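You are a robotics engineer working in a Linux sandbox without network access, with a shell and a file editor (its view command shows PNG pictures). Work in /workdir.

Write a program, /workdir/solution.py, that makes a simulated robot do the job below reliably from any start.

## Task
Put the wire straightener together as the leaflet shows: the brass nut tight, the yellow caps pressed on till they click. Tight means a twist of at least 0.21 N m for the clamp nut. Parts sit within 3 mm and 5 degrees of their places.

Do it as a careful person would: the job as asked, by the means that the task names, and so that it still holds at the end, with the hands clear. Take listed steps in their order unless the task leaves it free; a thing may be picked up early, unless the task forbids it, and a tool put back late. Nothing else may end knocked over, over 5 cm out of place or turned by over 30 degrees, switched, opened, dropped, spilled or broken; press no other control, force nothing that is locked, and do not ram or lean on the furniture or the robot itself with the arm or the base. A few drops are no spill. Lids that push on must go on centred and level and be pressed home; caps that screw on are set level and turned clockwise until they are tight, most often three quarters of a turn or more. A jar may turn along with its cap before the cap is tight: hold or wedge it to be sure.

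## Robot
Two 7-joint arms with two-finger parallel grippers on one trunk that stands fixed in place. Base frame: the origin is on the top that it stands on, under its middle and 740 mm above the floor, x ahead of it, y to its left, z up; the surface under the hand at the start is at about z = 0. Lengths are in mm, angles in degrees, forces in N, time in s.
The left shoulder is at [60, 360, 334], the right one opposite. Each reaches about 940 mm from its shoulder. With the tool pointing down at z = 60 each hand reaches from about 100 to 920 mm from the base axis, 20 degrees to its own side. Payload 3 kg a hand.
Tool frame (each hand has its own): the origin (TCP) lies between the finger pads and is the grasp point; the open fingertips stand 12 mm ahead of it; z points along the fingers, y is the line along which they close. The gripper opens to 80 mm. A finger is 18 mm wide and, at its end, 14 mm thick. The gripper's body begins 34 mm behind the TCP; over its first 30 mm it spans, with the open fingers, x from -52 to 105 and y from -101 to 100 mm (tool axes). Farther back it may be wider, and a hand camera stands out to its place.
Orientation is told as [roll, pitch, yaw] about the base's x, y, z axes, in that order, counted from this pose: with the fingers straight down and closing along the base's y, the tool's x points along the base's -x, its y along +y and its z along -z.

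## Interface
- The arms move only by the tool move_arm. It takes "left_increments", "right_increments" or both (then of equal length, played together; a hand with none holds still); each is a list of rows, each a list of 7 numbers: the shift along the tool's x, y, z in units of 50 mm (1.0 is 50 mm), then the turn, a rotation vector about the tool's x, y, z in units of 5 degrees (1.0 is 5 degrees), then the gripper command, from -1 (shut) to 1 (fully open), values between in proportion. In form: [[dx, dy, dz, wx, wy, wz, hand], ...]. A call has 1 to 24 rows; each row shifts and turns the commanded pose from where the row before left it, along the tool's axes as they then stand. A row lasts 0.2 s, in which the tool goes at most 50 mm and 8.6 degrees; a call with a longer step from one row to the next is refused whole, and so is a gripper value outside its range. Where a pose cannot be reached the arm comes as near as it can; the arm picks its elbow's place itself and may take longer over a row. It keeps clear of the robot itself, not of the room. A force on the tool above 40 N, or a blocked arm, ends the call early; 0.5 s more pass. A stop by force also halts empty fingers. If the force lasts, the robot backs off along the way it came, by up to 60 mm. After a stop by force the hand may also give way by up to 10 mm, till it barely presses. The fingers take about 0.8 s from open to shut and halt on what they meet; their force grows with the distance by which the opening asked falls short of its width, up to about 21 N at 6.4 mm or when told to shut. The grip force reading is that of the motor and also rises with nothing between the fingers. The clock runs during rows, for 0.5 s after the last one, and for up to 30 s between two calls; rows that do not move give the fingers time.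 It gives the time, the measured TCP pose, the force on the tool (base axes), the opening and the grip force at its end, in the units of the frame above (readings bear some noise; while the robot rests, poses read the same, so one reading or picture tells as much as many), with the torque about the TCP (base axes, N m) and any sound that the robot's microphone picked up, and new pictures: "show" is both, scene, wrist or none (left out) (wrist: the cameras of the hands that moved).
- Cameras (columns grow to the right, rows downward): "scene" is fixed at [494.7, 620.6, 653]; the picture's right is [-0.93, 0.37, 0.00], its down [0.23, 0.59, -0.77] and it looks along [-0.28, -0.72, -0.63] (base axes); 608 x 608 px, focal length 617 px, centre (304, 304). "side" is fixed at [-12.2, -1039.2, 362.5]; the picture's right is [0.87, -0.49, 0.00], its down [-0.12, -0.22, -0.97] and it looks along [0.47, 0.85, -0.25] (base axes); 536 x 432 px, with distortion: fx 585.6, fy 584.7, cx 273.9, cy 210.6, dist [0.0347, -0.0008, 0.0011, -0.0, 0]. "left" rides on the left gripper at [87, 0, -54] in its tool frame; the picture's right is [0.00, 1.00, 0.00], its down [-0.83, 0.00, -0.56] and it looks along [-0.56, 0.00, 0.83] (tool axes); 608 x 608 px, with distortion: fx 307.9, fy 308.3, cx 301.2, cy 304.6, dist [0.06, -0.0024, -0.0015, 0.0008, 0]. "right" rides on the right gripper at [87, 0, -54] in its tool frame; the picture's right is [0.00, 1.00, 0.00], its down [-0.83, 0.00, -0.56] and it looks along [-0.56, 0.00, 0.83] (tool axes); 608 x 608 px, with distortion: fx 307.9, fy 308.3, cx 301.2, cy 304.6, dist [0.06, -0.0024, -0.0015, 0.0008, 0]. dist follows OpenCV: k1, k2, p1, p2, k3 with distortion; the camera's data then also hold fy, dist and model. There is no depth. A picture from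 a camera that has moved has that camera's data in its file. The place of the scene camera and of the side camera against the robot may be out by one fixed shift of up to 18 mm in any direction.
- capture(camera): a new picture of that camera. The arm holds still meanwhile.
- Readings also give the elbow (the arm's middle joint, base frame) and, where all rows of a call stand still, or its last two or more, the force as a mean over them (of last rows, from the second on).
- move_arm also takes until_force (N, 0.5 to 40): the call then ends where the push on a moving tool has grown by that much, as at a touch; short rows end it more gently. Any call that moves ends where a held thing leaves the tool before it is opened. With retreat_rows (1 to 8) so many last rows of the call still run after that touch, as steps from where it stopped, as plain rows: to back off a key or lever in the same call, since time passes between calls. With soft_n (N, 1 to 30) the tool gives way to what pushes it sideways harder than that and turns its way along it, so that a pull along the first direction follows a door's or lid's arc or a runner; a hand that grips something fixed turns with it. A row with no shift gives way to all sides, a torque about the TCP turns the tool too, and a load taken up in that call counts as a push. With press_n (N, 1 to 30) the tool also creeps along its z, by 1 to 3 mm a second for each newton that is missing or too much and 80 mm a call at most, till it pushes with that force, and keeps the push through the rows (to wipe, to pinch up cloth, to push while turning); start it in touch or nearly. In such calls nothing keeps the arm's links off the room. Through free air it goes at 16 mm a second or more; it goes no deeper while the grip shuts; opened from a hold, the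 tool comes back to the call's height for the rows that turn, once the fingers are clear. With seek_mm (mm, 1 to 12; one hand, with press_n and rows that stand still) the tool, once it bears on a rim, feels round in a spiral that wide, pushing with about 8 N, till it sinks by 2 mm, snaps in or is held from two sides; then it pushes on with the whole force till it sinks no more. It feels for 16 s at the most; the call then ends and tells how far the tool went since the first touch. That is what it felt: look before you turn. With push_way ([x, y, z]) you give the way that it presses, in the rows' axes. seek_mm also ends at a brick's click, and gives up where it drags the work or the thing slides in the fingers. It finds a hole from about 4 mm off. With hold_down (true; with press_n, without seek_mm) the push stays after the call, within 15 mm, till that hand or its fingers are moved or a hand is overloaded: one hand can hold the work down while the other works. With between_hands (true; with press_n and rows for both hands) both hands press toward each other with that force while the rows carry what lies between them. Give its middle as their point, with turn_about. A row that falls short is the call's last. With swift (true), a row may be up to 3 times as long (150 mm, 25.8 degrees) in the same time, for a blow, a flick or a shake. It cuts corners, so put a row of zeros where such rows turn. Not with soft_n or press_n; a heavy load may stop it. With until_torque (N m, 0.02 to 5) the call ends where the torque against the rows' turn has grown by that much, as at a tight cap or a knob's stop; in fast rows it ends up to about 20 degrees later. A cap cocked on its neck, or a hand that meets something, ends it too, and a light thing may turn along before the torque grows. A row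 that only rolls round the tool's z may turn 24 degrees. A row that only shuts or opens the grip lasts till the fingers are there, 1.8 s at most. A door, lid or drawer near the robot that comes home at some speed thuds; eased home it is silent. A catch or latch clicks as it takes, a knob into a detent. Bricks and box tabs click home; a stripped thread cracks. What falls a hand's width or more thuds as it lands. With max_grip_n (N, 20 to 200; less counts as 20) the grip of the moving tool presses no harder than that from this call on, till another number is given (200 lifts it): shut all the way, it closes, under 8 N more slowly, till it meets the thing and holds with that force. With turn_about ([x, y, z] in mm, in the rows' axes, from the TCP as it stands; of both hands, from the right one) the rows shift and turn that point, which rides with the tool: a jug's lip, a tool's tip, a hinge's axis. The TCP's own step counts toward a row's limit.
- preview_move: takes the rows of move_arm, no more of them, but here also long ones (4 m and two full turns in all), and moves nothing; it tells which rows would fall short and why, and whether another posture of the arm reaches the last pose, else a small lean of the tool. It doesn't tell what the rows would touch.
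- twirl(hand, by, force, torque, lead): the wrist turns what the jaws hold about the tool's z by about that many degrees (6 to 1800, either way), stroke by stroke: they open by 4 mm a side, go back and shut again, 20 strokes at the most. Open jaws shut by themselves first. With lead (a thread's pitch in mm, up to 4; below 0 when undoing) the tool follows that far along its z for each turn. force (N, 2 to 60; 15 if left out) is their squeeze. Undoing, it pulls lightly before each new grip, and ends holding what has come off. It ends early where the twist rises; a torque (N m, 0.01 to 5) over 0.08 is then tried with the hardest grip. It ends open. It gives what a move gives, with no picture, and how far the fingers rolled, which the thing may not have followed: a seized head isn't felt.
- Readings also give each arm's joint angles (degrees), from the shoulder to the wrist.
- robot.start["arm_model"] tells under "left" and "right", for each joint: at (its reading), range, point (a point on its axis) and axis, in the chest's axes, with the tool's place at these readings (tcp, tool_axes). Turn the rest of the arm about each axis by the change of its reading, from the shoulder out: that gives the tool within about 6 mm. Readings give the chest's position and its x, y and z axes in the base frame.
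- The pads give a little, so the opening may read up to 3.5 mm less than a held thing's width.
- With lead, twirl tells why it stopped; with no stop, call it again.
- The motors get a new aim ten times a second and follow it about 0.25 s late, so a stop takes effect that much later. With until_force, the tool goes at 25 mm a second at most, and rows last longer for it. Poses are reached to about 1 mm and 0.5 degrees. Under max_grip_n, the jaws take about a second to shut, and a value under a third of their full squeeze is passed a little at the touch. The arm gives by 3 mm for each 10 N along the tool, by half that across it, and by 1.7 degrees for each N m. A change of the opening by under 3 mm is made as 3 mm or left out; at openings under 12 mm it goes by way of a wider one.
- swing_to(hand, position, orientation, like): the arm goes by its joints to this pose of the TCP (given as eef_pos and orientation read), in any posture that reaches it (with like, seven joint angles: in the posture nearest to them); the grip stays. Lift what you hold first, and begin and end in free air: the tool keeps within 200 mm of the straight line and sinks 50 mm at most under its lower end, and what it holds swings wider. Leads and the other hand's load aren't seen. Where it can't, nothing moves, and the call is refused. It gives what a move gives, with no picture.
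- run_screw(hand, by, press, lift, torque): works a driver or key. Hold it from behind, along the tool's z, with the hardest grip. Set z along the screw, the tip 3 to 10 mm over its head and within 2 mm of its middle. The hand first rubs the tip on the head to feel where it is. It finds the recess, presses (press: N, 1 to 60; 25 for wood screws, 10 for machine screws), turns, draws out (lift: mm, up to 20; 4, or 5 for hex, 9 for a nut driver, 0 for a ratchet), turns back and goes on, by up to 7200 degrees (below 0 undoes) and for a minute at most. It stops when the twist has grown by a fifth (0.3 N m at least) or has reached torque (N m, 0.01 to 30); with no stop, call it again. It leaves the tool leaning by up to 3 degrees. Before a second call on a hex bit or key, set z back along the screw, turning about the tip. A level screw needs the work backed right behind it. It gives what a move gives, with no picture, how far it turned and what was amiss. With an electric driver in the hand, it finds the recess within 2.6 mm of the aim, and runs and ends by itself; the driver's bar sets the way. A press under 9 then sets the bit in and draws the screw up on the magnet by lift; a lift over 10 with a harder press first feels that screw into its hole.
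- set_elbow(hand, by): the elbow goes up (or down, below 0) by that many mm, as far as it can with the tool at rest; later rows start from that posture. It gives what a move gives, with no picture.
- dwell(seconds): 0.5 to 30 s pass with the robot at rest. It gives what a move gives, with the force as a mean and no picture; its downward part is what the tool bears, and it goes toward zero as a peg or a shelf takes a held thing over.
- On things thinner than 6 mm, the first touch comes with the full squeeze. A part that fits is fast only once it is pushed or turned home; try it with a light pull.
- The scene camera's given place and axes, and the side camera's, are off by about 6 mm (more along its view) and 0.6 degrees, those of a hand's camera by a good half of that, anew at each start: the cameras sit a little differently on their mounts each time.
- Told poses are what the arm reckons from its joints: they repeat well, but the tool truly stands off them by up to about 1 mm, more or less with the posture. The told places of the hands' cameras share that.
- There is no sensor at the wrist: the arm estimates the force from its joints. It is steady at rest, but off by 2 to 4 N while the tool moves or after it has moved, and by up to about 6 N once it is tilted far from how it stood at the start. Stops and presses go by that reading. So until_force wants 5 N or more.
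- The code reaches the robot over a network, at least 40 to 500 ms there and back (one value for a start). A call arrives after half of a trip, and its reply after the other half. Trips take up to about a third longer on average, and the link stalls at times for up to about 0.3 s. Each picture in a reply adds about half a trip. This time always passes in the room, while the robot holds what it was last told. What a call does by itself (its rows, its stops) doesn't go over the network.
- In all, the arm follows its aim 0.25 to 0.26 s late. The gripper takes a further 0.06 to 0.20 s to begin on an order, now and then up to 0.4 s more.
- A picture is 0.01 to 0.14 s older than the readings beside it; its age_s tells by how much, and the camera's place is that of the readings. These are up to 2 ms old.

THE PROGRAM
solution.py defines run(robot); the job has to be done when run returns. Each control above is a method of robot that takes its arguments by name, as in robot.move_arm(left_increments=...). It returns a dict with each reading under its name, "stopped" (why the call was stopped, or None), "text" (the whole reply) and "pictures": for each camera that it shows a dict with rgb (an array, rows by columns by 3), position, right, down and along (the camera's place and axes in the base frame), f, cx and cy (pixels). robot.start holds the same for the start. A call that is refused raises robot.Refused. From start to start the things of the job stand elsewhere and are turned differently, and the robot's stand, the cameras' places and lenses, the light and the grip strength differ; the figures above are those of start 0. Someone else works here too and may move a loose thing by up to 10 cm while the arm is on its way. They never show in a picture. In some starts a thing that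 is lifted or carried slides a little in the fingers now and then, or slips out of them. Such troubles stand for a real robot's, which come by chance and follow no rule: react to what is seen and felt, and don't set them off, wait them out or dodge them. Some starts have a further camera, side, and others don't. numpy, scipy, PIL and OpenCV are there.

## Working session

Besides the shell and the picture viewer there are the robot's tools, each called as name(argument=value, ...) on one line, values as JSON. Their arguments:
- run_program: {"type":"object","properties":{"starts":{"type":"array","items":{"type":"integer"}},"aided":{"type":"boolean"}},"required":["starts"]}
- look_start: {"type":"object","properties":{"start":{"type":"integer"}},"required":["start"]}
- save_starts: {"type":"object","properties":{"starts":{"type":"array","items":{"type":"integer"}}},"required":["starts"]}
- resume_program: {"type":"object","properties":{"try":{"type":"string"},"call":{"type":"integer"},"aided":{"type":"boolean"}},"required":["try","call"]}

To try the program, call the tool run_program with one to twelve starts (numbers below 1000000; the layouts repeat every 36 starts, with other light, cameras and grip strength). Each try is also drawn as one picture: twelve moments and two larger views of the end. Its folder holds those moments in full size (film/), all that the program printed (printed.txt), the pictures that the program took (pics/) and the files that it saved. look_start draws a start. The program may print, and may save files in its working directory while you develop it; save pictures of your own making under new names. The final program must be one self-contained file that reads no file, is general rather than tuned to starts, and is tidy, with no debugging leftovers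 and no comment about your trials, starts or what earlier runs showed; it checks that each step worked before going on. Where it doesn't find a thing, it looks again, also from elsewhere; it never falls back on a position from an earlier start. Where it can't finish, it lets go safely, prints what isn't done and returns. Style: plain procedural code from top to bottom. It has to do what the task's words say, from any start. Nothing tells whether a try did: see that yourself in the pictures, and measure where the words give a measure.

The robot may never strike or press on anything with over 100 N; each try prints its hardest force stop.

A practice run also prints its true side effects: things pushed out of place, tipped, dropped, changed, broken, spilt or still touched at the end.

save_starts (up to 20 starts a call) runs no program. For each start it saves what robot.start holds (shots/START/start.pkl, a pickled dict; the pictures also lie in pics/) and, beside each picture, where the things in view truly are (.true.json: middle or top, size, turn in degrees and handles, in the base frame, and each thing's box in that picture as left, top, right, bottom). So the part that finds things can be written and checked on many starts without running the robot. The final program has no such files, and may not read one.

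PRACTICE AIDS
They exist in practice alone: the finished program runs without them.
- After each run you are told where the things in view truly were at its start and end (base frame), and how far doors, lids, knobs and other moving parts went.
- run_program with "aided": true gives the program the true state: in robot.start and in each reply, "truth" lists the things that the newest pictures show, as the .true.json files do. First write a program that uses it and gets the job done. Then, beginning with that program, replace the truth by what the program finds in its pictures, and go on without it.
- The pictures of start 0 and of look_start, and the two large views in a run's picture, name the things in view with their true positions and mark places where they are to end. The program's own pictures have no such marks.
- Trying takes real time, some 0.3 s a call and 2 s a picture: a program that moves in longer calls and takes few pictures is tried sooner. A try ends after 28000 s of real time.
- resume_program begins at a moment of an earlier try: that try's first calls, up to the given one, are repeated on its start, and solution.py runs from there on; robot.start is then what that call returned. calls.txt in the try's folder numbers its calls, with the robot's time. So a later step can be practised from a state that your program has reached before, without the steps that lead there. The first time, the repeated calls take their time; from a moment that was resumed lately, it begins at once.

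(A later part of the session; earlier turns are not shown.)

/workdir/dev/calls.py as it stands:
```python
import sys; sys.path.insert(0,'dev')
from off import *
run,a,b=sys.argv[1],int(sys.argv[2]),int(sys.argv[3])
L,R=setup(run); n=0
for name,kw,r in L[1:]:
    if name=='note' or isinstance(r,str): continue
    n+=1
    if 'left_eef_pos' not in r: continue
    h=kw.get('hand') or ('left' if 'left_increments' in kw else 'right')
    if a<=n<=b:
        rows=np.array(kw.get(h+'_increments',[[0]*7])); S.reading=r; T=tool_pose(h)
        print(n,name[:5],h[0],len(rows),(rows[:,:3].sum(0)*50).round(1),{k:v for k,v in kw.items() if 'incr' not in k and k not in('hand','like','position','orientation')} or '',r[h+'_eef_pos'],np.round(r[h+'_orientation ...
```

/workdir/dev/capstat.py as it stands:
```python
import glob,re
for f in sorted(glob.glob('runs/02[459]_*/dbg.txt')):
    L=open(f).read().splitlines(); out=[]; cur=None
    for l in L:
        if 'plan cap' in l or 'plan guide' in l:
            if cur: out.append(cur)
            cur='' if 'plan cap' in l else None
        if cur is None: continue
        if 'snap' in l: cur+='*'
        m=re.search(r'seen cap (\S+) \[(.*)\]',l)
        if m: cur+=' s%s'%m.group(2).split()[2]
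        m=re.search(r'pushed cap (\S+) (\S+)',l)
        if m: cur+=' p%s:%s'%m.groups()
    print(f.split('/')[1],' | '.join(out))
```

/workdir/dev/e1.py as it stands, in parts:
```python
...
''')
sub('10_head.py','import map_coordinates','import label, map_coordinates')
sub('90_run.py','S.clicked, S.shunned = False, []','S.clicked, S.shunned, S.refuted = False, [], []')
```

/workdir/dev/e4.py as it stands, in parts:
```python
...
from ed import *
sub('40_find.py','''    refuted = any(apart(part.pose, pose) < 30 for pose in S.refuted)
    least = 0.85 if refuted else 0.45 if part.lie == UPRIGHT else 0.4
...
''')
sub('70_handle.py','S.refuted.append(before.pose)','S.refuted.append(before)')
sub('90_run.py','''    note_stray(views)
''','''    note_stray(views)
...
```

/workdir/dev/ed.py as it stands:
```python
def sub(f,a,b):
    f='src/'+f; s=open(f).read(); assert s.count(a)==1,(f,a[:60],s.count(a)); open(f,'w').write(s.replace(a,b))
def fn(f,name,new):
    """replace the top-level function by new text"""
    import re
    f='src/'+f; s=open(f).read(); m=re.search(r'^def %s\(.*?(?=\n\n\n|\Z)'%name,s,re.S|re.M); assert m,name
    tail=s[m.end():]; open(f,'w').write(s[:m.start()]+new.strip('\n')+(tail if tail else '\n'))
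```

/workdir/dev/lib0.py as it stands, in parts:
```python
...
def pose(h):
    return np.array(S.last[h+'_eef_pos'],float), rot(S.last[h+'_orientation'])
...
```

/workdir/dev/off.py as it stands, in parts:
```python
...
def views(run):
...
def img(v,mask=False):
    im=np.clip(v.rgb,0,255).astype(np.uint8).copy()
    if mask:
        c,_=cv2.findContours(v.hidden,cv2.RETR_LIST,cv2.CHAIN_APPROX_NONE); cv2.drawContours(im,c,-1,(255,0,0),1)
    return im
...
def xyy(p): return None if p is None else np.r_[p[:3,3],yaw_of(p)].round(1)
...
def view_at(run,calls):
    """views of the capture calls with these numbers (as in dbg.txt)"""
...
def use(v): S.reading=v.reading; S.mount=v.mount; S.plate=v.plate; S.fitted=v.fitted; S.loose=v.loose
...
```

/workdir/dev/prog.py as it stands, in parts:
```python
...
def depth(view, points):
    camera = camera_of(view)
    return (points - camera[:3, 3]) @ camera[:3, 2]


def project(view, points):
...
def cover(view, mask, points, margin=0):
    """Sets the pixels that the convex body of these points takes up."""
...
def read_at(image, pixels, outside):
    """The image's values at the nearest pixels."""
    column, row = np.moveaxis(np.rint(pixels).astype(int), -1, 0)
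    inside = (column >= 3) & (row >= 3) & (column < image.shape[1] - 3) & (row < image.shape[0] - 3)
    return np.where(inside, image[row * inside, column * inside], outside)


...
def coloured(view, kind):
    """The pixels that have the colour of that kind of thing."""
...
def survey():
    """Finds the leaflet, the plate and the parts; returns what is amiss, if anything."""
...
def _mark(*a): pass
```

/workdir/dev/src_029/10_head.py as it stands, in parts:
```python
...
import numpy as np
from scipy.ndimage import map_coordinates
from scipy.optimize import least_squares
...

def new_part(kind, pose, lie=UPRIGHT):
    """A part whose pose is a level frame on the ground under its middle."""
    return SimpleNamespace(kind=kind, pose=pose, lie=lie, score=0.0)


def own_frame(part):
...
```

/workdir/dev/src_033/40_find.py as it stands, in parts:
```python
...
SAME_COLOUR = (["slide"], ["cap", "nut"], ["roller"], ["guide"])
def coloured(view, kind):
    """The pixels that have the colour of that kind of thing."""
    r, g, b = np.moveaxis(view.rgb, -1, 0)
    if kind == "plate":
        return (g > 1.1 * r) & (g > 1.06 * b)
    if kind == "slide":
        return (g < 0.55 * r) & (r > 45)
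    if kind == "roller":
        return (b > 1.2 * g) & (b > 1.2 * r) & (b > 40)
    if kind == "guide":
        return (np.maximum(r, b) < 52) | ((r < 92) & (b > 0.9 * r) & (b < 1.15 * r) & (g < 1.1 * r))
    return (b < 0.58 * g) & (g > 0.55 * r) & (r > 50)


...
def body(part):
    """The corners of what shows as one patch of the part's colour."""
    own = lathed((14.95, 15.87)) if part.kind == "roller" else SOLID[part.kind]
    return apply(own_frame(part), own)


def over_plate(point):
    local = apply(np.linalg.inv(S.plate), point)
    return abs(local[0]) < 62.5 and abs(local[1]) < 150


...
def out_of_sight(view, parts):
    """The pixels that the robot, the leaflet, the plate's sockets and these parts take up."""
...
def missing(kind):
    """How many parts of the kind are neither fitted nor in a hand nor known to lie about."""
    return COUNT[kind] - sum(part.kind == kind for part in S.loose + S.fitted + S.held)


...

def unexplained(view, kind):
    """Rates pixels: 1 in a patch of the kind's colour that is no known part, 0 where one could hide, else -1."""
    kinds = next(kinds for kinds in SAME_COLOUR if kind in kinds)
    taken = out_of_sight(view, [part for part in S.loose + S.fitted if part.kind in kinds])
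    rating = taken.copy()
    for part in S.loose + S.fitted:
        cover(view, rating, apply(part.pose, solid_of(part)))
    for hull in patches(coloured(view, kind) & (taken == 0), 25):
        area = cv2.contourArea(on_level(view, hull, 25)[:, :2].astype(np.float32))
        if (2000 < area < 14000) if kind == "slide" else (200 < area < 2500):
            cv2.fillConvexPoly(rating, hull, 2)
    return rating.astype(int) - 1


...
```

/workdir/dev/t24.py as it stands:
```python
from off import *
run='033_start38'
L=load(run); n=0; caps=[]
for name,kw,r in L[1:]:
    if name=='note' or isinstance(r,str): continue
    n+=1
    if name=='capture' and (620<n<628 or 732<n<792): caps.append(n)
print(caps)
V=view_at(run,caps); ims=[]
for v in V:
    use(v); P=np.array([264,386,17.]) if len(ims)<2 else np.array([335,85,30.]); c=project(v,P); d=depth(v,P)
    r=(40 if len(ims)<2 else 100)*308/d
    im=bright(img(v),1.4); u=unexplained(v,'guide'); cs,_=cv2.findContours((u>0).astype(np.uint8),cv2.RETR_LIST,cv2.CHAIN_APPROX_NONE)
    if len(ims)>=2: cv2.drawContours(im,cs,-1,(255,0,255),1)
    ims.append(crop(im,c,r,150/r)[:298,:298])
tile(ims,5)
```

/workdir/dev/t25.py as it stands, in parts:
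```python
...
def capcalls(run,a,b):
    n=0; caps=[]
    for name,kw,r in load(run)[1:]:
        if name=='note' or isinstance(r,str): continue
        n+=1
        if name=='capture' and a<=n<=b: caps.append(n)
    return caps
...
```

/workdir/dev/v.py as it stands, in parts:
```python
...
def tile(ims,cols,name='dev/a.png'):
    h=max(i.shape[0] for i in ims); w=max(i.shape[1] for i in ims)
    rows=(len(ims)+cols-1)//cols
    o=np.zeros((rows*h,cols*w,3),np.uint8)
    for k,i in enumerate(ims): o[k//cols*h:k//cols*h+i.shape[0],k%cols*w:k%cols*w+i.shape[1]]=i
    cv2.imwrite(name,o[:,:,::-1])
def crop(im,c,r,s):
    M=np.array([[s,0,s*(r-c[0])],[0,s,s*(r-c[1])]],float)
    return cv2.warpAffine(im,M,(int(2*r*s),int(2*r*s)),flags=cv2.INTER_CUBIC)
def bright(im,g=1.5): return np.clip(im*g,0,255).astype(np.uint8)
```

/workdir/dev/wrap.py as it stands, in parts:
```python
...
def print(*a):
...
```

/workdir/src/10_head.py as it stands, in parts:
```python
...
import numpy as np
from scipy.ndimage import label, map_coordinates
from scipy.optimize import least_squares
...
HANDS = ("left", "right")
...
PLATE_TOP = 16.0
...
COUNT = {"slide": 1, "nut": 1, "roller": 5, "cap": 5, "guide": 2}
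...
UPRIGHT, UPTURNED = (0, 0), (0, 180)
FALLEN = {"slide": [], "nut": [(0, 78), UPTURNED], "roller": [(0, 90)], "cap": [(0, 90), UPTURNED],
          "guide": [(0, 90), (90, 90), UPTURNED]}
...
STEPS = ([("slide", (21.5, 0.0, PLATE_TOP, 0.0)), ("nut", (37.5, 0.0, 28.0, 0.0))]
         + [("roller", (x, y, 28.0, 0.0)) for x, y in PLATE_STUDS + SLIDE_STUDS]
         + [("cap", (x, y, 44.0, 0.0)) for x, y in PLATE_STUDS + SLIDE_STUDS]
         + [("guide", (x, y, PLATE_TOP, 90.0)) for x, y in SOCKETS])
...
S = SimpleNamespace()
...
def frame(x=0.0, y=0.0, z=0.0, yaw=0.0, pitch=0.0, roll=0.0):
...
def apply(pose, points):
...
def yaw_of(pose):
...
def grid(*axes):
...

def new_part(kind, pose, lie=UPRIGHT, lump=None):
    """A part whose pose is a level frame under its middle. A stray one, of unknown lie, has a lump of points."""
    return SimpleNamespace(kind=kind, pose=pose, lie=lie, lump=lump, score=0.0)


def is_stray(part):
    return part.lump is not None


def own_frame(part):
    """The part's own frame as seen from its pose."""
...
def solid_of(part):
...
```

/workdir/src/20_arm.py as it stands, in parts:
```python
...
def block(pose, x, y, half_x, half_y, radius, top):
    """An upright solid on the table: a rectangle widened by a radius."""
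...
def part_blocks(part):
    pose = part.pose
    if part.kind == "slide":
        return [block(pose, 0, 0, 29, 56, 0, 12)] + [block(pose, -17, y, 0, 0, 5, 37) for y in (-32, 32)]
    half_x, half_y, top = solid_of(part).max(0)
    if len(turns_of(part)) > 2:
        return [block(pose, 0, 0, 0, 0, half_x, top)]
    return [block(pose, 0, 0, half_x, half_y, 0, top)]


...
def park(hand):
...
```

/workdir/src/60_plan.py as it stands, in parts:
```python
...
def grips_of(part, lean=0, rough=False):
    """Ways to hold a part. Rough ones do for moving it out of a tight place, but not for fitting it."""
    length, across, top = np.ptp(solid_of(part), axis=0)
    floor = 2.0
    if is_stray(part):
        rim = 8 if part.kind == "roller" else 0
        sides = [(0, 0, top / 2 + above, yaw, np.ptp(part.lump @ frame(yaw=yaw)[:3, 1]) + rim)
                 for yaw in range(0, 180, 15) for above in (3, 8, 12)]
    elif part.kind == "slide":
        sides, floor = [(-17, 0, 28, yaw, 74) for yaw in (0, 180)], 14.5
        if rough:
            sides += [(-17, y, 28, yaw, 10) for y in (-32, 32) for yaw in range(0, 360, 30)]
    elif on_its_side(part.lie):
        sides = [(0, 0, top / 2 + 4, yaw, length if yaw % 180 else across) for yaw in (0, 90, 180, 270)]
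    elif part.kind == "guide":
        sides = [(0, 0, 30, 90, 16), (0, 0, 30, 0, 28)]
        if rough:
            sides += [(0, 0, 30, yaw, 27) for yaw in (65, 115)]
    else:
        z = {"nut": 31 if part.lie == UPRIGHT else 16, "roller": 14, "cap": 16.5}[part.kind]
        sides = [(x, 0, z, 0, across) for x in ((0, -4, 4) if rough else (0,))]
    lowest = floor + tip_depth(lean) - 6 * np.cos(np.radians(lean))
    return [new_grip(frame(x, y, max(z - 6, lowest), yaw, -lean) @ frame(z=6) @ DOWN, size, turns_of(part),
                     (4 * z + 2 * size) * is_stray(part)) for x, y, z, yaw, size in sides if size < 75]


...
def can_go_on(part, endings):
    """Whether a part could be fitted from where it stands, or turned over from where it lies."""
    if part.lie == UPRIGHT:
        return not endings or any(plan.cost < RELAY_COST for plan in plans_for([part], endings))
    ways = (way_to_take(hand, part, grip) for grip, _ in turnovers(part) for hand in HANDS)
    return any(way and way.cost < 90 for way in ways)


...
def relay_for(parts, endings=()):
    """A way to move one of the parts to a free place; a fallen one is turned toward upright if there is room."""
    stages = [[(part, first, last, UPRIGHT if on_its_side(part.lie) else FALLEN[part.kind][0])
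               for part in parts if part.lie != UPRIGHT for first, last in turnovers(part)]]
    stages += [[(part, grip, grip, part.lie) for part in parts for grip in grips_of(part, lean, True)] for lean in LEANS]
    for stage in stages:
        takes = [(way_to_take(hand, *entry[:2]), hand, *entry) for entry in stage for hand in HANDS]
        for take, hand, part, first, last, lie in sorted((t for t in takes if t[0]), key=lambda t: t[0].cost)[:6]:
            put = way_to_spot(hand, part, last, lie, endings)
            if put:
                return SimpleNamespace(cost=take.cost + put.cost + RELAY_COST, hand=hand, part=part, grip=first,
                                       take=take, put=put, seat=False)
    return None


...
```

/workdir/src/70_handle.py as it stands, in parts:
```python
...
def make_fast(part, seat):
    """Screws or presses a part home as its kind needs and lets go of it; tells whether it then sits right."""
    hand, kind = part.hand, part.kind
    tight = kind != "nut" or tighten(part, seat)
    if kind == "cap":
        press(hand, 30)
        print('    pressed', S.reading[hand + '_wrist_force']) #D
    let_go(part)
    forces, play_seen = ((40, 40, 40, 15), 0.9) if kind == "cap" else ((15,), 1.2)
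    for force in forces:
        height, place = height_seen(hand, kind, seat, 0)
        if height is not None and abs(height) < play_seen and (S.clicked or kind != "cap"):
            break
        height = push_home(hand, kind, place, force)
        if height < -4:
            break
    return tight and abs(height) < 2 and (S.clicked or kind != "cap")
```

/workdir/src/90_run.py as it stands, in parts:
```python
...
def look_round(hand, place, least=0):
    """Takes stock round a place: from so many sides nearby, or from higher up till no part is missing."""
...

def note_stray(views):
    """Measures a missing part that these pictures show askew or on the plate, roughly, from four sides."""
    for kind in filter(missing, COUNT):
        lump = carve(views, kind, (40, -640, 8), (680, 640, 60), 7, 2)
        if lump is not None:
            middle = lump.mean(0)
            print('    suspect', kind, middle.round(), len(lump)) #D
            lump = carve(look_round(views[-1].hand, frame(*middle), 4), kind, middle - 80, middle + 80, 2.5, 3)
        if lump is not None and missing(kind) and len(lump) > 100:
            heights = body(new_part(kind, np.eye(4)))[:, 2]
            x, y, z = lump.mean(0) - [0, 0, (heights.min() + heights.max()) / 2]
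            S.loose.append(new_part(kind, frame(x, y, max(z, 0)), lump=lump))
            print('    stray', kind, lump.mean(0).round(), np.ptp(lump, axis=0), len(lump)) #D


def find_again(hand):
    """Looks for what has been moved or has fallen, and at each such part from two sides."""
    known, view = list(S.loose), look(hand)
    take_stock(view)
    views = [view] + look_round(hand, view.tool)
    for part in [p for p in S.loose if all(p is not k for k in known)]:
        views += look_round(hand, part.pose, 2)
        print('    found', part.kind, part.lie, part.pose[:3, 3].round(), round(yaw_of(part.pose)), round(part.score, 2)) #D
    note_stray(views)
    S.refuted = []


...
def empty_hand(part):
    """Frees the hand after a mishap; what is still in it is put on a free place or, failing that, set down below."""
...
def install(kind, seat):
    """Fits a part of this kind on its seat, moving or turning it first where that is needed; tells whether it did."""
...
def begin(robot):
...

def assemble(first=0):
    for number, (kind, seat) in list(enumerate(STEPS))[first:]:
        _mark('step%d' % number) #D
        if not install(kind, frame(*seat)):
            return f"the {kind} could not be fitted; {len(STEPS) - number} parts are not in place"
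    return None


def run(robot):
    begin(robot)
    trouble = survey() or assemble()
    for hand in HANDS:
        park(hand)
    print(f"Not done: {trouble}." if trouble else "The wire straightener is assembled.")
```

```bash
cd /workdir && sed -n 193,222p runs/033_start49/dbg.txt | cut -c 1-200; python3 dev/calls.py 033_start49 633 660 | cut -c 1-200; python3 dev/capstat.py | tail -14
```

```text
 629  1261     relocate cap (0, 0) 0.9 [-0.2  0.5 -0.1  0. ]
 631  1266     grip 21.3 22.2
 634  1269     in hand 0.78 [-0.   0.2  0.8 -0.   0.  -0. ] 21.3
 634  1269     plate 0.4 [-0.2  0.  -0.   0.3  0.  -0.1]
 636  1271     plate 0.35 [-0.5  0.4  0.   0.2  0.1 -0.2]
 639  1277     rest [ 0.2 -0.5 -1.2] [-1.2, 5.4, 6.8]
 640  1279     pressed [-3.9, 6.8, 32.7]
 644  1283     plate 0.35 [-0.7 -0.1 -0.1  0.1  0.1 -0.1]
 644  1283     seen cap 1.0 [-0.1  0.3  1. ]
 647  1289       ! stopped in row 8 (left hand): the force on the tool changed by as much as was asked; the commanded pose now li ['heard: snap']
 649  1293       ! stopped in row 4 (left hand): the force on the tool passed its limit at 42 N (the readings are from after the  []
 649  1293     pushed cap 40 2.3 [-6.7, 6.3, 22.0]
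 652  1296     plate 0.38 [-0.5  0.1 -0.   0.2 -0.  -0.1]
 652  1296     seen cap 1.0 [-0.1  0.3  0.8]
 652  1296   plan cap (0, 90) left 188 [401. -60.   0.] lean 48 w 22 46 z 17 [404.  -2.]
 657  1305     relocate cap (0, 90) 1.0 [-0.3  0.5  0.   1.6]
 659  1310     relocate cap (0, 90) 0.73 [-0.6  0.   0.1  1.4]
 661  1314     grip 21.3 22.1
 668  1325     in hand 0.64 [ 0.   0.2 -0.2 -0.   0.   0. ] 21.3
 670  1332       ! stopped in row 6 (left hand): the force on the tool changed by as much as was asked; the commanded pose now li []
 670  1332     put -1.5 0.2
 673  1335     looked round 0 {}
 686  1355     looked round 2 {}
 686  1355     found cap (0, 0) [401.   1.   0.] 0 0.93
 686  1355   plan cap (0, 0) right 36 [401.   1.   0.] lean 0 w 22 46 z 16 
 695  1372     relocate cap (0, 0) 1.0 [0.4 0.5 0.1 0. ]
 697  1376     relocate cap (0, 0) 0.99 [-0.5  0.3  0.4  0. ]
 699  1381     grip 21.1 21.8
 706  1391     in hand 0.87 [-0.   0.2  0.6 -0.  -0.  -0. ] 21.1
 706  1391     plate 0.4 [-0.8  0.9  0.9  0.3 -0.1  0.3]
633 swing l 1 [0 0 0]  [277.8, 67.9, 94.3] [  0   0 -75] F [0.4, -1.1, -0.6] w 21.3 
635 move_ l 2 [-0.3 -0.5 19.3] {'until_force': 15} [277.4, 68.2, 75.2] [  0   0 -75] F [-0.9, 0.7, -0.6] w 21.3 
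637 move_ l 1 [-0.1 -0.3  0.1] {'until_force': 15} [277.4, 68.1, 75.4] [  0   0 -76] F [-1.3, -0.2, -0.4] w 21.3 
638 move_ l 3 [-0.1 -0.3 10.5] {'until_force': 12} [276.9, 67.8, 67.2] [  0   0 -75] F [0.4, 1.4, 4.5] w 21.3 
639 move_ l 6 [0. 0. 0.] {'press_n': 8} [276.6, 68.1, 62.3] [  0   0 -75] F [-1.2, 5.4, 6.8] w 21.3 
640 move_ l 8 [0. 0. 0.] {'press_n': 30} [277.5, 66.3, 55.2] [  0   0 -75] F [-3.9, 6.8, 32.7] w 21.3 
641 move_ l 2 [0. 0. 0.]  [277.3, 66.3, 55.4] [  0   0 -75] F [-0.6, -0.5, -1.2] w 28.4 
642 move_ l 2 [ -0.    0.  -34.6]  [277.1, 67.9, 79.2] [  0   0 -75] F [-0.1, 0.8, -1.6] w 28.4 
643 move_ l 1 [ -1.6  -0.2 -10.8]  [276.5, 65.8, 89.6] [  0   0 -75] F [-0.6, 1.1, -2.6] w 28.4 
645 move_ l 1 [ 1.6  1.1 -6.1]  [278.1, 68.0, 96.1] [  0   0 -75] F [-1.2, -1.3, -2.5] w 28.4 
646 move_ l 2 [0. 0. 0.]  [278.0, 67.9, 95.9] [  0   0 -75] F [-1.3, -1.2, -2.5] w 0.0 
647 move_ l 8 [-0.1 -0.9 31.2] {'until_force': 8} [276.7, 67.9, 73.1] [  0   0 -75] F [-0.8, 0.0, -1.1] w 0.0 ose now lies on the row's line, as far along as the tool got
648 move_ l 8 [0. 0. 0.] {'press_n': 30} [276.8, 67.8, 72.9] [  0   0 -75] F [-7.1, 8.0, 28.4] w 0.0 
649 move_ l 6 [0. 0. 6.]  [276.8, 67.8, 73.0] [  0   0 -75] F [-6.7, 6.3, 22.0] w 0.0  after the stop); the commanded pose is now the measured one
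650 move_ l 2 [ -0.3   0.3 -22.7]  [276.6, 67.9, 95.5] [  0   0 -75] F [-0.4, 0.6, -2.4] w 0.0 
651 move_ l 2 [0. 0. 0.]  [276.8, 67.7, 95.4] [  0   0 -75] F [-0.6, 0.7, -2.3] w 45.1 
653 move_ l 2 [0. 0. 0.]  [276.8, 67.7, 95.3] [  0   0 -75] F [-0.7, 0.6, -2.3] w 45.1 
654 swing l 1 [0 0 0]  [296.4, -13.4, 84.4] [ -1  14 -94] F [-1.0, 1.6, -1.2] w 45.1 
655 swing l 1 [0 0 0]  [325.6, -78.3, 80.6] [  -2   29 -111] F [-1.2, 1.7, -1.8] w 45.1 
656 swing l 1 [0 0 0]  [350.6, -139.5, 94.6] [   0   48 -122] F [0.3, -0.3, -0.7] w 45.1 
658 move_ l 6 [ 0.9  2.1 88.7] {'until_force': 12} [387.4, -83.7, 36.4] [   0   48 -121] F [-0.8, 0.0, -0.2] w 45.1 
660 move_ l 2 [-0.2  0.5 28.5] {'until_force': 12} [398.7, -66.1, 16.9] [   0   48 -120] F [-1.1, 0.2, 0.8] w 45.1 
025_start22 * s0.4 | * s0.4 | * s0.2
025_start23 * s0.3 | * s0.5 | * s0.5 | * s0.1 | * s0.2
029_start24 
029_start25 * s0.4 | * s0.5 | * s0.4 | * s0.4 | * s0.7
029_start26 * s0.1 | * s0.2 | * s0.3 | * s-0.2 | * s0.
029_start27 * s0.1 | * s0. | * s0.1 | * s0.3 | * s0.5
029_start28 * s0. | * s0.3 | * s0.3 | * s0.3 | * s-0.4
029_start29 * s0. | * s-0. | * s-0.2 | * s0.6 | * s0.2
029_start30 * s0. | * s0.3 | * s0.2 | * s0.1 | * s0.5
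029_start31 * s0.5 | * s0.3 | * s0.3 | * s0.1 | * s0.1
029_start32 * s0.1 | * s0.3 | * s0.1 | * s0.3 | * s0.4
029_start33 * s0.4 | * s0.2 | * s0.2 | * s0.4 | * s0.1
029_start34 * s0.2 |  s1.4* p30:1.2 p15:1.3 |  s1.2* p30:0.5 | * s0.1 | * s0.3
029_start35 * s0.2 | * s0.1 | * s0. | * s0.3 | * s0.7
```

```bash
cd /workdir && export OMP_NUM_THREADS=1; cat dev/v.py; sed -n '/ 705 /,$p' runs/033_start38/dbg.txt | cut -c 1-150 | grep -v "  plate \|relocate" | head -40; python3 dev/t24.py
```

```text
import pickle,numpy as np,cv2
def load(run): return pickle.load(open(f'runs/{run}/log.pkl','rb'))
def tile(ims,cols,name='dev/a.png'):
    h=max(i.shape[0] for i in ims); w=max(i.shape[1] for i in ims)
    rows=(len(ims)+cols-1)//cols
    o=np.zeros((rows*h,cols*w,3),np.uint8)
    for k,i in enumerate(ims): o[k//cols*h:k//cols*h+i.shape[0],k%cols*w:k%cols*w+i.shape[1]]=i
    cv2.imwrite(name,o[:,:,::-1])
def crop(im,c,r,s):
    M=np.array([[s,0,s*(r-c[0])],[0,s,s*(r-c[1])]],float)
    return cv2.warpAffine(im,M,(int(2*r*s),int(2*r*s)),flags=cv2.INTER_CUBIC)
def bright(im,g=1.5): return np.clip(im*g,0,255).astype(np.uint8)
 705  1159     looked round 0 {}
 711  1164     looked round 2 {}
 711  1164     found guide (0, 0) [442.   0.   0.] 105 0.88
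 711  1164   plan guide (0, 0) right 40 [442.   0.   0.] lean 0 w 16 40 z 30 
 725  1186     grip 15.4 24.0
 729  1192   DROP guide -6 57
 732  1196   LOST guide [317. 106. 108.] 0.0
 768  1237     looked round 6 {'guide': 1}
 768  1237     suspect guide [328.  21.  37.] 33
 791  1265     looked round 4 {'guide': 1}
 791  1265     stray guide [331.  79.  36.] [12.5 25.  37.5] 154
 791  1265   plan guide stray right 330 [331.  79.  19.] lean 0 w 25 49 z 44 [440.   0.]
 797  1279     grip 39.5 24.0
 833  1322     looked round 6 {'guide': 1}
 833  1322     suspect guide [330.  22.  36.] 7
 856  1350     looked round 4 {'guide': 1}
 856  1350     stray guide [332.  81.  35.] [15. 30. 45.] 204
 856  1350   plan guide stray left 369 [332.  81.  18.] lean 0 w 30 54 z 47 [440.   0.]
 866  1372       ! stopped in row 2 (left hand): the force on the tool changed by as much as was asked; the commanded pose now li []
 866  1372     fell short [-0.8 -0.1  9.7  0.1 -0.1 -0. ]
 907  1419     looked round 6 {'guide': 1}
 907  1419     suspect guide [299.  46.  36.] 32
 932  1450     looked round 4 {'guide': 1}
 932  1450     stray guide [330.  80.  35.] [40.  25.  57.5] 856
 932  1450   plan guide stray right 379 [330.  80.  18.] lean 0 w 25 49 z 47 [440.   0.]
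 940  1470     grip 39.5 24.1
 976  1512     looked round 6 {'guide': 1}
 976  1512     suspect guide [327.  20.  30.] 46
1000  1541     looked round 4 {'guide': 1}
1000  1541     stray guide [331.  80.  36.] [15.  27.5 45. ] 191
1000  1541   plan guide stray right 347 [331.  80.  19.] lean 0 w 28 52 z 44 [440.   0.]
1010  1561     grip 39.5 24.1
1052  1611     looked round 6 {'guide': 1}
1052  1611     suspect guide [322.  14.  28.] 54
1075  1639     looked round 4 {'guide': 1}
1075  1639     stray guide [333.  80.  37.] [17.5 25.  37.5] 229
1075  1639   plan guide stray right 352 [333.  80.  20.] lean 0 w 29 53 z 45 [440.   0.]
1081  1652     grip 39.2 23.8
1116  1693     looked round 6 {'guide': 1}
1116  1693     suspect guide [330.  21.  36.] 26
[627, 736, 738, 742, 749, 758, 762, 768, 771, 775, 782, 791]
```

View /workdir/dev/a.png

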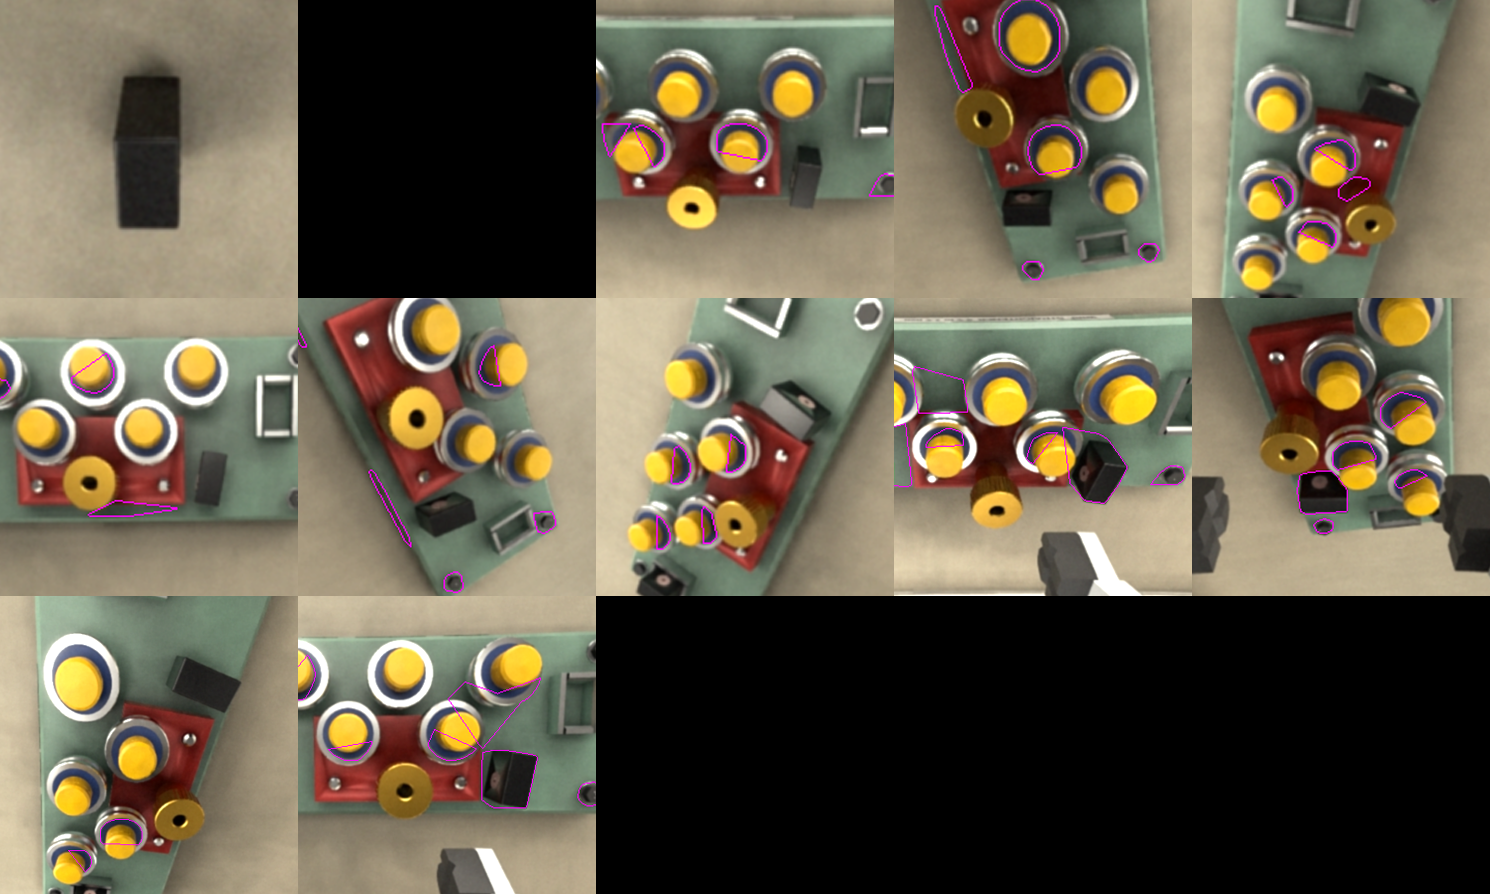

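```bash
cd /workdir && export OMP_NUM_THREADS=1; cat > dev/t29.py <<'E'
from off import *
from t25 import capcalls
import prog
def new(view):
    r, g, b = np.moveaxis(view.rgb, -1, 0)
    high, low = view.rgb.max(2), view.rgb.min(2)
    neutral = (g < 1.08 * r + 2) & (b < 1.15 * r + 2) & (r < 1.25 * g + 3)
    return neutral & ((high < 52) | ((r < 92) & (b > 0.9 * r)))
if __name__=='__main__':
    run='033_start38'; caps=capcalls(run,737,792); V=view_at(run,caps); ims=[]
    for v in V[:10]:
        use(v); P=np.array([345,100,30.]); c=project(v,P); d=depth(v,P); r=110*308/d
        im=bright(img(v),1.4); old=coloured(v,'guide'); n=new(v); o=cv2.morphologyEx(n.astype(np.uint8),cv2.MORPH_OPEN,np.ones((3,3)))>0
        im[old]=(255,0,255); im[n]=(0,255,255); im[o]=(0,0,255)
        ims.append(crop(im,c,r,125/r)[:248,:248])
    tile(ims,5)
E
python3 dev/t29.py
```

```text
(no output)
```

View /workdir/dev/a.png

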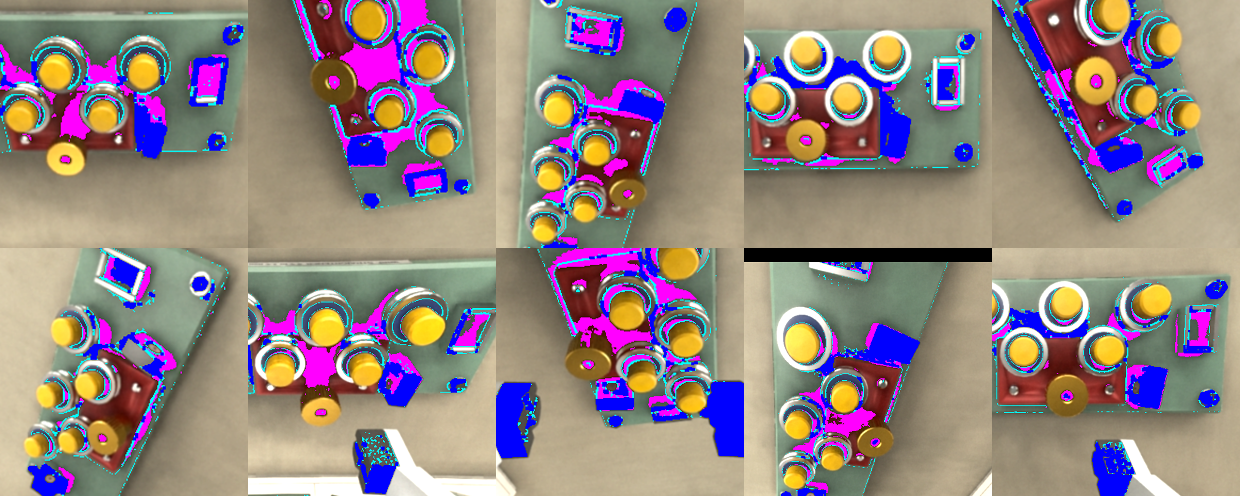

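```bash
cd /workdir && cat > /tmp/e2.py <<'E'
import sys; sys.path.insert(0,'dev')
from ed import *
sub('10_head.py','from scipy.ndimage import label, map_coordinates','from scipy.ndimage import map_coordinates')
fn('10_head.py','new_part','''
def new_part(kind, pose, lie=UPRIGHT):
    """A part whose pose is a level frame under its middle."""
    return SimpleNamespace(kind=kind, pose=pose, lie=lie, score=0.0)
''')
fn('10_head.py','is_stray','''
def is_fallen(part):
    return part.lie in FALLEN[part.kind]


def is_stray(part):
    """Whether a part lies askew, as it does on or against something else."""
    return part.lie != UPRIGHT and not is_fallen(part)
''')
sub('20_arm.py','''    if part.kind == "slide":
        return [block(pose, 0, 0, 29''','''    if part.kind == "slide" and part.lie == UPRIGHT:
        return [block(pose, 0, 0, 29''')
sub('40_find.py','''        return (np.maximum(r, b) < 52) | ((r < 92) & (b > 0.9 * r) & (b < 1.15 * r) & (g < 1.1 * r))
''','''        return (np.maximum(r, b) < 52) | ((r < 92) & (b > 0.9 * r) & (b < 1.15 * r) & (g < 1.1 * r))
''')
fn('40_find.py','unexplained','''
def unexplained(view, kind):
    """Rates pixels: 1 where they have the kind's colour but show no known part, 0 where one could hide, else -1."""
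    kinds = next(kinds for kinds in SAME_COLOUR if kind in kinds)
    taken = out_of_sight(view, [part for part in S.loose + S.fitted if part.kind in kinds])
    hiding = np.zeros_like(taken)
    for part in S.loose + S.fitted:
        cover(view, hiding, apply(part.pose, solid_of(part)))
    r, g, b = np.moveaxis(view.rgb, -1, 0)
    shadow = (kind == "guide") & ((g > 1.08 * r + 2) | (b > 1.15 * r + 2) | (r > 1.25 * g + 3))
    return np.where(taken, 0.0, np.where(coloured(view, kind) & ~shadow, 1.0, hiding - 1.0))
''')
fn('40_find.py','carve','''
def find_stray(views, kind, corner, far_corner, step, least):
    """The part, turned in any way within a box, that unexplained pixels back best, if so many pictures back it."""
    axes = [np.arange(a, b, step) for a, b in zip(corner, far_corner)]
    points = grid(*axes)
    votes = sum(read_at(unexplained(view, kind), project(view, points), 0) for view in views)
    if np.max(votes) < least:
        return None
    corners = body(new_part(kind, np.eye(4)))
    middle = corners.mean(0)
    a, b = S.random.choice(corners - middle, (2, 150))
    inner = 0.8 * a if kind == "roller" else 0.9 * (a + S.random.random((150, 1)) * (b - a))
    places = S.random.choice(points[votes >= 0.7 * votes.max()], 1000)
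    turns = Rotation.from_quat(S.random.normal(size=(1000, 4)))
    votes = votes.reshape([len(axis) for axis in axes])
    for spread in np.geomspace(1, 0.1, 14):
        places = places + S.random.normal(0, 4 * spread, (1000, 3))
        turns = Rotation.from_rotvec(S.random.normal(0, 0.4 * spread, (1000, 3))) * turns
        clouds = inner @ turns.as_matrix().transpose(0, 2, 1) + places[:, None]
        backing = map_coordinates(votes, ((clouds - corner) / step).T, order=1, cval=-1).mean(0)
        best = np.repeat(np.argsort(-backing)[:40], 25)
        places, turns = places[best], turns[best]
    yaw, pitch, spin = turns[0].as_euler("ZYZ", degrees=True)
    part = new_part(kind, np.eye(4), (spin, pitch - 180 * (kind == "roller" and pitch > 90)))
    part.pose = frame(*places[0], yaw) @ frame(*-apply(own_frame(part), middle))
    part.score = backing.max() / len(views)
    return part if backing.max() >= least else None
''')
fn('90_run.py','note_stray','''
def note_stray(views):
    """Measures a missing part that these pictures show askew or on the plate, from all sides."""
    for kind in filter(missing, COUNT):
        part = find_stray(views, kind, (40, -640, -6), (680, 640, 80), 6, 0.8)
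        if part:
            print('    suspect', kind, part.pose[:3, 3].round(), round(part.score * len(views), 1)) #D
            nearby, middle = look_round(views[-1].hand, part.pose, 6), part.pose[:3, 3]
            part = missing(kind) and find_stray(nearby, kind, middle - 90, middle + 90, 2.5, 0.25 * len(nearby))
        if part:
            S.loose.append(part)
            print('    stray', kind, xyz_yaw(part.pose), np.round(part.lie), round(part.score, 2)) #D
'''.replace('xyz_yaw(part.pose)','part.pose[:3, 3].round(), round(yaw_of(part.pose))'))
sub('60_plan.py','''        rim = 8 if part.kind == "roller" else 0
        sides = [(0, 0, top / 2 + above, yaw, np.ptp(part.lump @ frame(yaw=yaw)[:3, 1]) + rim)
                 for yaw in range(0, 180, 15) for above in (3, 8, 12)]
''','''        floor -= part.pose[2, 3]
        sides = [(0, 0, top / 2 + above, yaw, np.ptp(solid_of(part) @ frame(yaw=yaw)[:3, 1]))
                 for yaw in range(0, 180, 15) for above in (3, 8, 12, 16)]
''')
sub('60_plan.py','''    if part.lie == UPRIGHT:
        return not endings''','''    if not is_fallen(part):
        return not endings''')
sub('60_plan.py','for part in parts if part.lie != UPRIGHT for first','for part in filter(is_fallen, parts) for first')
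sub('70_handle.py','forces, play_seen = ((40, 40, 40, 15), 0.9)','forces, allowed = ((40, 40, 40, 15), 0.7)')
sub('70_handle.py','abs(height) < play_seen','abs(height) < allowed')
fn('90_run.py','run','''
def run(robot):
    begin(robot)
    try:
        trouble = survey() or assemble()
    except robot.Refused as refusal:
        trouble = f"a call was refused ({refusal}); {len(STEPS) - len(S.fitted)} parts are not in place"
        for part in S.held:
            empty_hand(part)
    for hand in HANDS:
        park(hand)
    print(f"Not done: {trouble}." if trouble else "The wire straightener is assembled.")
''')
fn('90_run.py','assemble','''
def assemble():
    """Goes through the leaflet's steps; returns what is amiss, if anything."""
    while len(S.fitted) < len(STEPS):
        kind, seat = STEPS[len(S.fitted)]
        _mark('step%d' % len(S.fitted)) #D
        if not install(kind, frame(*seat)):
            return f"the {kind} could not be fitted; {len(STEPS) - len(S.fitted)} parts are not in place"
    return None
''')
E
python3 /tmp/e2.py && python3 dev/build.py dbg && cat > dev/t30.py <<'E'
"""stray fits on recorded close views"""
from off import *
from t25 import capcalls
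import re
ims=[]
for run in sys.argv[1:]:
    T=open(f'runs/{run}/dbg.txt').read().splitlines(); done=set()
    for i,l in enumerate(T):
        if 'suspect' not in l: continue
        kind=l.split()[3]
        if kind in done: continue
        done.add(kind)
        a=int(l.split()[0]); nxt=[x for x in T[i+1:] if 'looked round' in x][0]; b=int(nxt.split()[0])
        prv=[x for x in T[:i] if 'LOST' in x or 'not as' in x or 'fell short' in x][-1]; a0=int(prv.split()[0])
        c0=capcalls(run,a0,a); c1=capcalls(run,a+1,b); V=view_at(run,c0+c1); use(V[-1]); S.refuted=[]
        t=np.array(re.findall(r'-?\d+\.?',l.split('[')[1])[:3],float)
        S.loose=[p for p in S.loose if p.lie in [UPRIGHT]+FALLEN[p.kind]]
        t0=time.time()
        p0=find_stray(V[:len(c0)],kind,(40,-640,-6),(680,640,80),6,0.8)
        near=V[len(c0):]; p=find_stray(near,kind,t-90,t+90,2.5,0.25*len(near))
        print(run,kind,t,'coarse',p0 and (p0.pose[:3,3].round(),round(p0.score*len(c0),1)),'fine',p and (xyy(p.pose),np.round(p.lie),round(p.score,2)),'%.1fs'%(time.time()-t0))
        for v in near[1:4:2]:
            P=p.pose[:3,3]+[0,0,8] if p else t; c=project(v,P); r=(75 if kind=='slide' else 42)*308/depth(v,P); s=75/r
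            im=np.ascontiguousarray(crop(bright(img(v),1.3),c,r,s)[:148,:148])
            if p:
                h=cv2.convexHull(((project(v,apply(p.pose,solid_of(p)))-c+r)*s).round().astype(np.int32)); cv2.polylines(im,[h],True,(255,0,255),1)
            cv2.putText(im,run[-2:],(2,14),0,0.5,(0,255,255),1); ims.append(im)
tile(ims,8)
E
OMP_NUM_THREADS=1 python3 dev/t30.py 033_start{37,38,39,40,41,42,43,44,48,49,50}
```

```text
033_start37 slide [402. -30.  27.] coarse (array([405., -30.,  -2.]), np.float64(4.5)) fine (array([408.4, -37.9, -66.3, 162.4]), array([ 79., 120.]), np.float64(0.96)) 1.2s
033_start38 roller [353.  15.  40.] coarse (array([355.,  13.,  23.]), np.float64(5.2)) fine (array([355.3,  13.1,  25.1, -28.8]), array([-149.,  -19.]), np.float64(0.97)) 1.1s
033_start38 guide [264. 386.  22.] coarse None fine None 1.2s
033_start39 cap [279. 168.  26.] coarse (array([279., 167.,  16.]), np.float64(5.9)) fine (array([ 278.7,  168.3,   13.7, -121.7]), array([-51., 108.]), np.float64(0.79)) 1.2s
033_start40 roller [381. -42.  28.] coarse (array([382., -41.,  15.]), np.float64(3.1)) fine (array([380.3, -42.4,  14.8,   5.6]), array([168.,   3.]), np.float64(0.98)) 1.1s
033_start41 roller [488.  74.  17.] coarse (array([489.,  75.,  -4.]), np.float64(2.8)) fine (array([489.2,  74.3,  -4.3, 163.7]), array([-173.,  -12.]), np.float64(0.92)) 0.9s
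033_start41 cap [354.  88.  39.] coarse (array([352.,  88.,  32.]), np.float64(6.3)) fine (array([352.7,  88. ,  31.1,  14.1]), array([149.,  80.]), np.float64(0.93)) 1.7s
033_start42 slide [283.  94.  31.] coarse (array([283.,  95.,   9.]), np.float64(6.5)) fine (array([293.8,  93.9, -53. ,   0.4]), array([-88.,  69.]), np.float64(1.0)) 1.3s
033_start43 cap [291.  18.  26.] coarse (array([293.,  19.,  15.]), np.float64(4.4)) fine (array([291.3,  17.4,  12.3, -98. ]), array([-69.,  79.]), np.float64(0.52)) 1.1s
033_start44 roller [289. -18.  28.] coarse (array([292., -17.,  15.]), np.float64(4.4)) fine (array([ 290.2,  -17.8,   15.4, -111.9]), array([6., 1.]), np.float64(0.99)) 1.1s
033_start48 cap [272. 102.  39.] coarse (array([272., 104.,  29.]), np.float64(5.8)) fine (array([272.8, 101.8,  29.5,  89.8]), array([-163.,   79.]), np.float64(0.83)) 1.1s
033_start49 cap [ 306. -228.   18.] coarse None fine (array([ 307.3, -235.7,   -2.7,    0.8]), array([93., 87.]), np.float64(0.4)) 1.2s
033_start50 slide [280. 216.  40.] coarse (array([258., 221., -11.]), np.float64(3.4)) fine (array([249.4, 223.3, -33.5, 131.3]), array([-175.,   85.]), np.float64(0.98)) 1.4s
033_start50 roller [439. 208.  19.] coarse None fine None 0.9s
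033_start50 guide [438. -19.  20.] coarse (array([439., 209., -16.]), np.float64(2.1)) fine (array([440. , -19.9,  -2.9, 115. ]), array([125.,   3.]), np.float64(0.37)) 2.1s
```

View /workdir/dev/a.png

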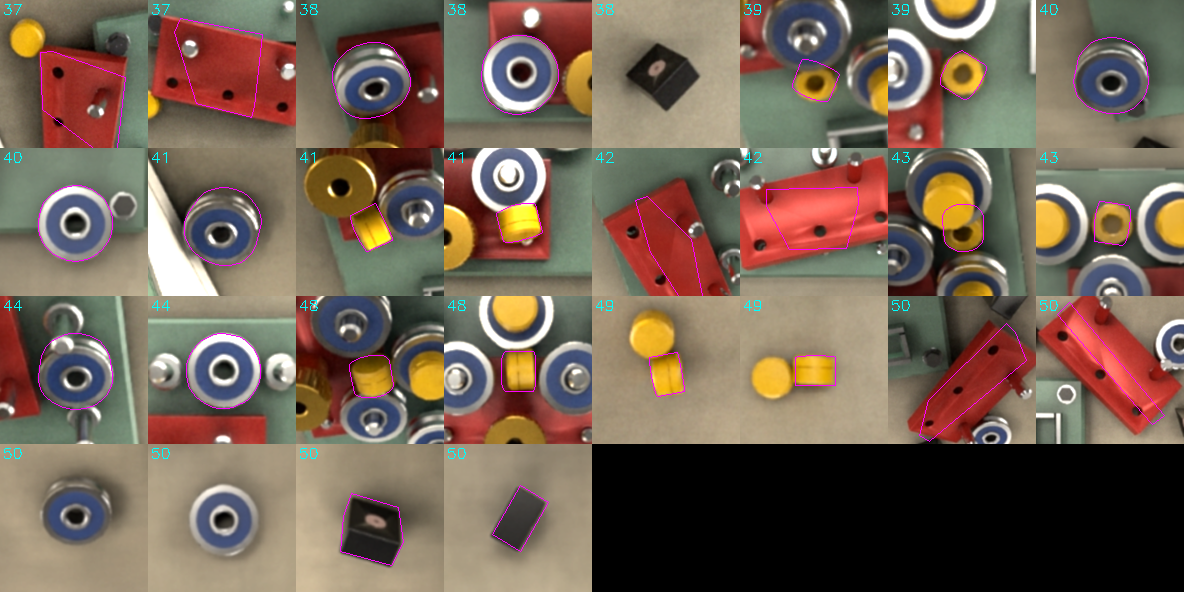

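```bash
cd /workdir && cat > /tmp/e3.py <<'E'
import sys; sys.path.insert(0,'dev')
from ed import *
sub('10_head.py','from scipy.ndimage import map_coordinates','from scipy.ndimage import binary_fill_holes, map_coordinates')
sub('40_find.py','np.where(coloured(view, kind) & ~shadow, 1.0','np.where(binary_fill_holes(coloured(view, kind) & ~shadow), 1.0')
sub('40_find.py','''    if np.max(votes) < least:
        return None
''','''    floor = PLATE_TOP * over_plate(points) - 2
    votes = np.where((points[:, 2] > floor) & (points[:, 2] < 75), votes, -len(views))
    if votes.max() < least:
        return None
''')
sub('40_find.py','''    inner = 0.8 * a if kind == "roller" else 0.9 * (a + S.random.random((150, 1)) * (b - a))
''','''    inner = 0.97 * (a + S.random.random((150, 1)) ** 2 * (b - a))
''')
fn('40_find.py','over_plate','''
def over_plate(points):
    return (np.abs(apply(np.linalg.inv(S.plate), points)[..., :2]) < [62.5, 150]).all(-1)
''')
E
python3 /tmp/e3.py && python3 dev/build.py dbg && sed -i 's/S.loose=\[p for p in S.loose if p.lie in.*/S.loose=[p for p in S.loose if p.lie in [UPRIGHT]+FALLEN[p.kind] and np.hypot(*(p.pose[:2,3]-t[:2]))>15]/' dev/t30.py && OMP_NUM_THREADS=1 python3 dev/t30.py 033_start{37,38,39,40,41,42,43,44,48,49,50} | sed 's/array//g;s/np.float64//g'
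```

```text
033_start37 slide [402. -30.  27.] coarse (([407., -29.,  -1.]), (3.8)) fine (([405.9, -29.8,  -0.1, 172.1]), ([-175.,  160.]), (0.9)) 1.2s
033_start38 roller [353.  15.  40.] coarse (([357.,   9.,  18.]), (6.2)) fine (([354.3,  20.7,  22.7,  86. ]), ([-156.,  -87.]), (0.95)) 1.7s
033_start38 guide [264. 386.  22.] coarse (([269., 386.,  -2.]), (1.5)) fine (([ 265.2,  394.8,   -1.1, -129.8]), ([149.,   4.]), (0.29)) 1.4s
033_start39 cap [279. 168.  26.] coarse (([279., 166.,  17.]), (5.1)) fine (([278.6, 168.4,  15.8,  75.2]), ([-95.,   2.]), (0.75)) 1.7s
033_start40 roller [381. -42.  28.] coarse (([380., -36.,  12.]), (4.1)) fine (([375.5, -43.4,   2.5,  12.1]), ([113.,  64.]), (0.86)) 1.3s
033_start41 roller [488.  74.  17.] coarse (([487.,  76., -14.]), (4.1)) fine (([ 485.9,   70.2,  -10.3, -151.9]), ([138., -69.]), (0.89)) 1.2s
033_start41 cap [354.  88.  39.] coarse (([352.,  87.,  27.]), (5.7)) fine (([ 353.2,   87. ,   28.6, -171.9]), ([-121.,   92.]), (0.85)) 1.3s
033_start42 slide [283.  94.  31.] coarse (([298., 105.,  16.]), (3.1)) fine (([ 284.4,   94.6,   14.6, -164.7]), ([-3., 21.]), (0.72)) 1.4s
033_start43 cap [291.  18.  26.] coarse (([293.,  21.,  17.]), (3.7)) fine (([290.2,  16.1,  14.8, -22.6]), ([172.,  96.]), (0.56)) 1.3s
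033_start44 roller [289. -18.  28.] coarse (([295., -13.,   8.]), (5.5)) fine (([288.3, -11.4,   9.8, 109.9]), ([158., -87.]), (0.88)) 1.2s
033_start48 cap [272. 102.  39.] coarse (([271., 105.,  29.]), (5.3)) fine (([272.7, 102. ,  28.1,  84. ]), ([-151.,   79.]), (0.74)) 1.3s
033_start49 cap [ 306. -228.   18.] coarse None fine (([ 307.7, -236.9,   -0.4,    0.8]), ([94., 86.]), (0.29)) 1.3s
033_start50 slide [280. 216.  40.] coarse (([267., 197.,  -2.]), (2.2)) fine (([247.2, 224.9,  -0.9, -25. ]), ([-1., 89.]), (0.64)) 1.3s
033_start50 roller [439. 208.  19.] coarse (([435., 206., -11.]), (5.6)) fine (([445.1, 207.2,  -7.7, 160.6]), ([133.,  82.]), (0.57)) 1.5s
033_start50 guide [438. -19.  20.] coarse (([437., 209., -18.]), (1.9)) fine (([449.3,  60.4,   0.5, 133.1]), ([-136.,  179.]), (0.29)) 2.9s
```

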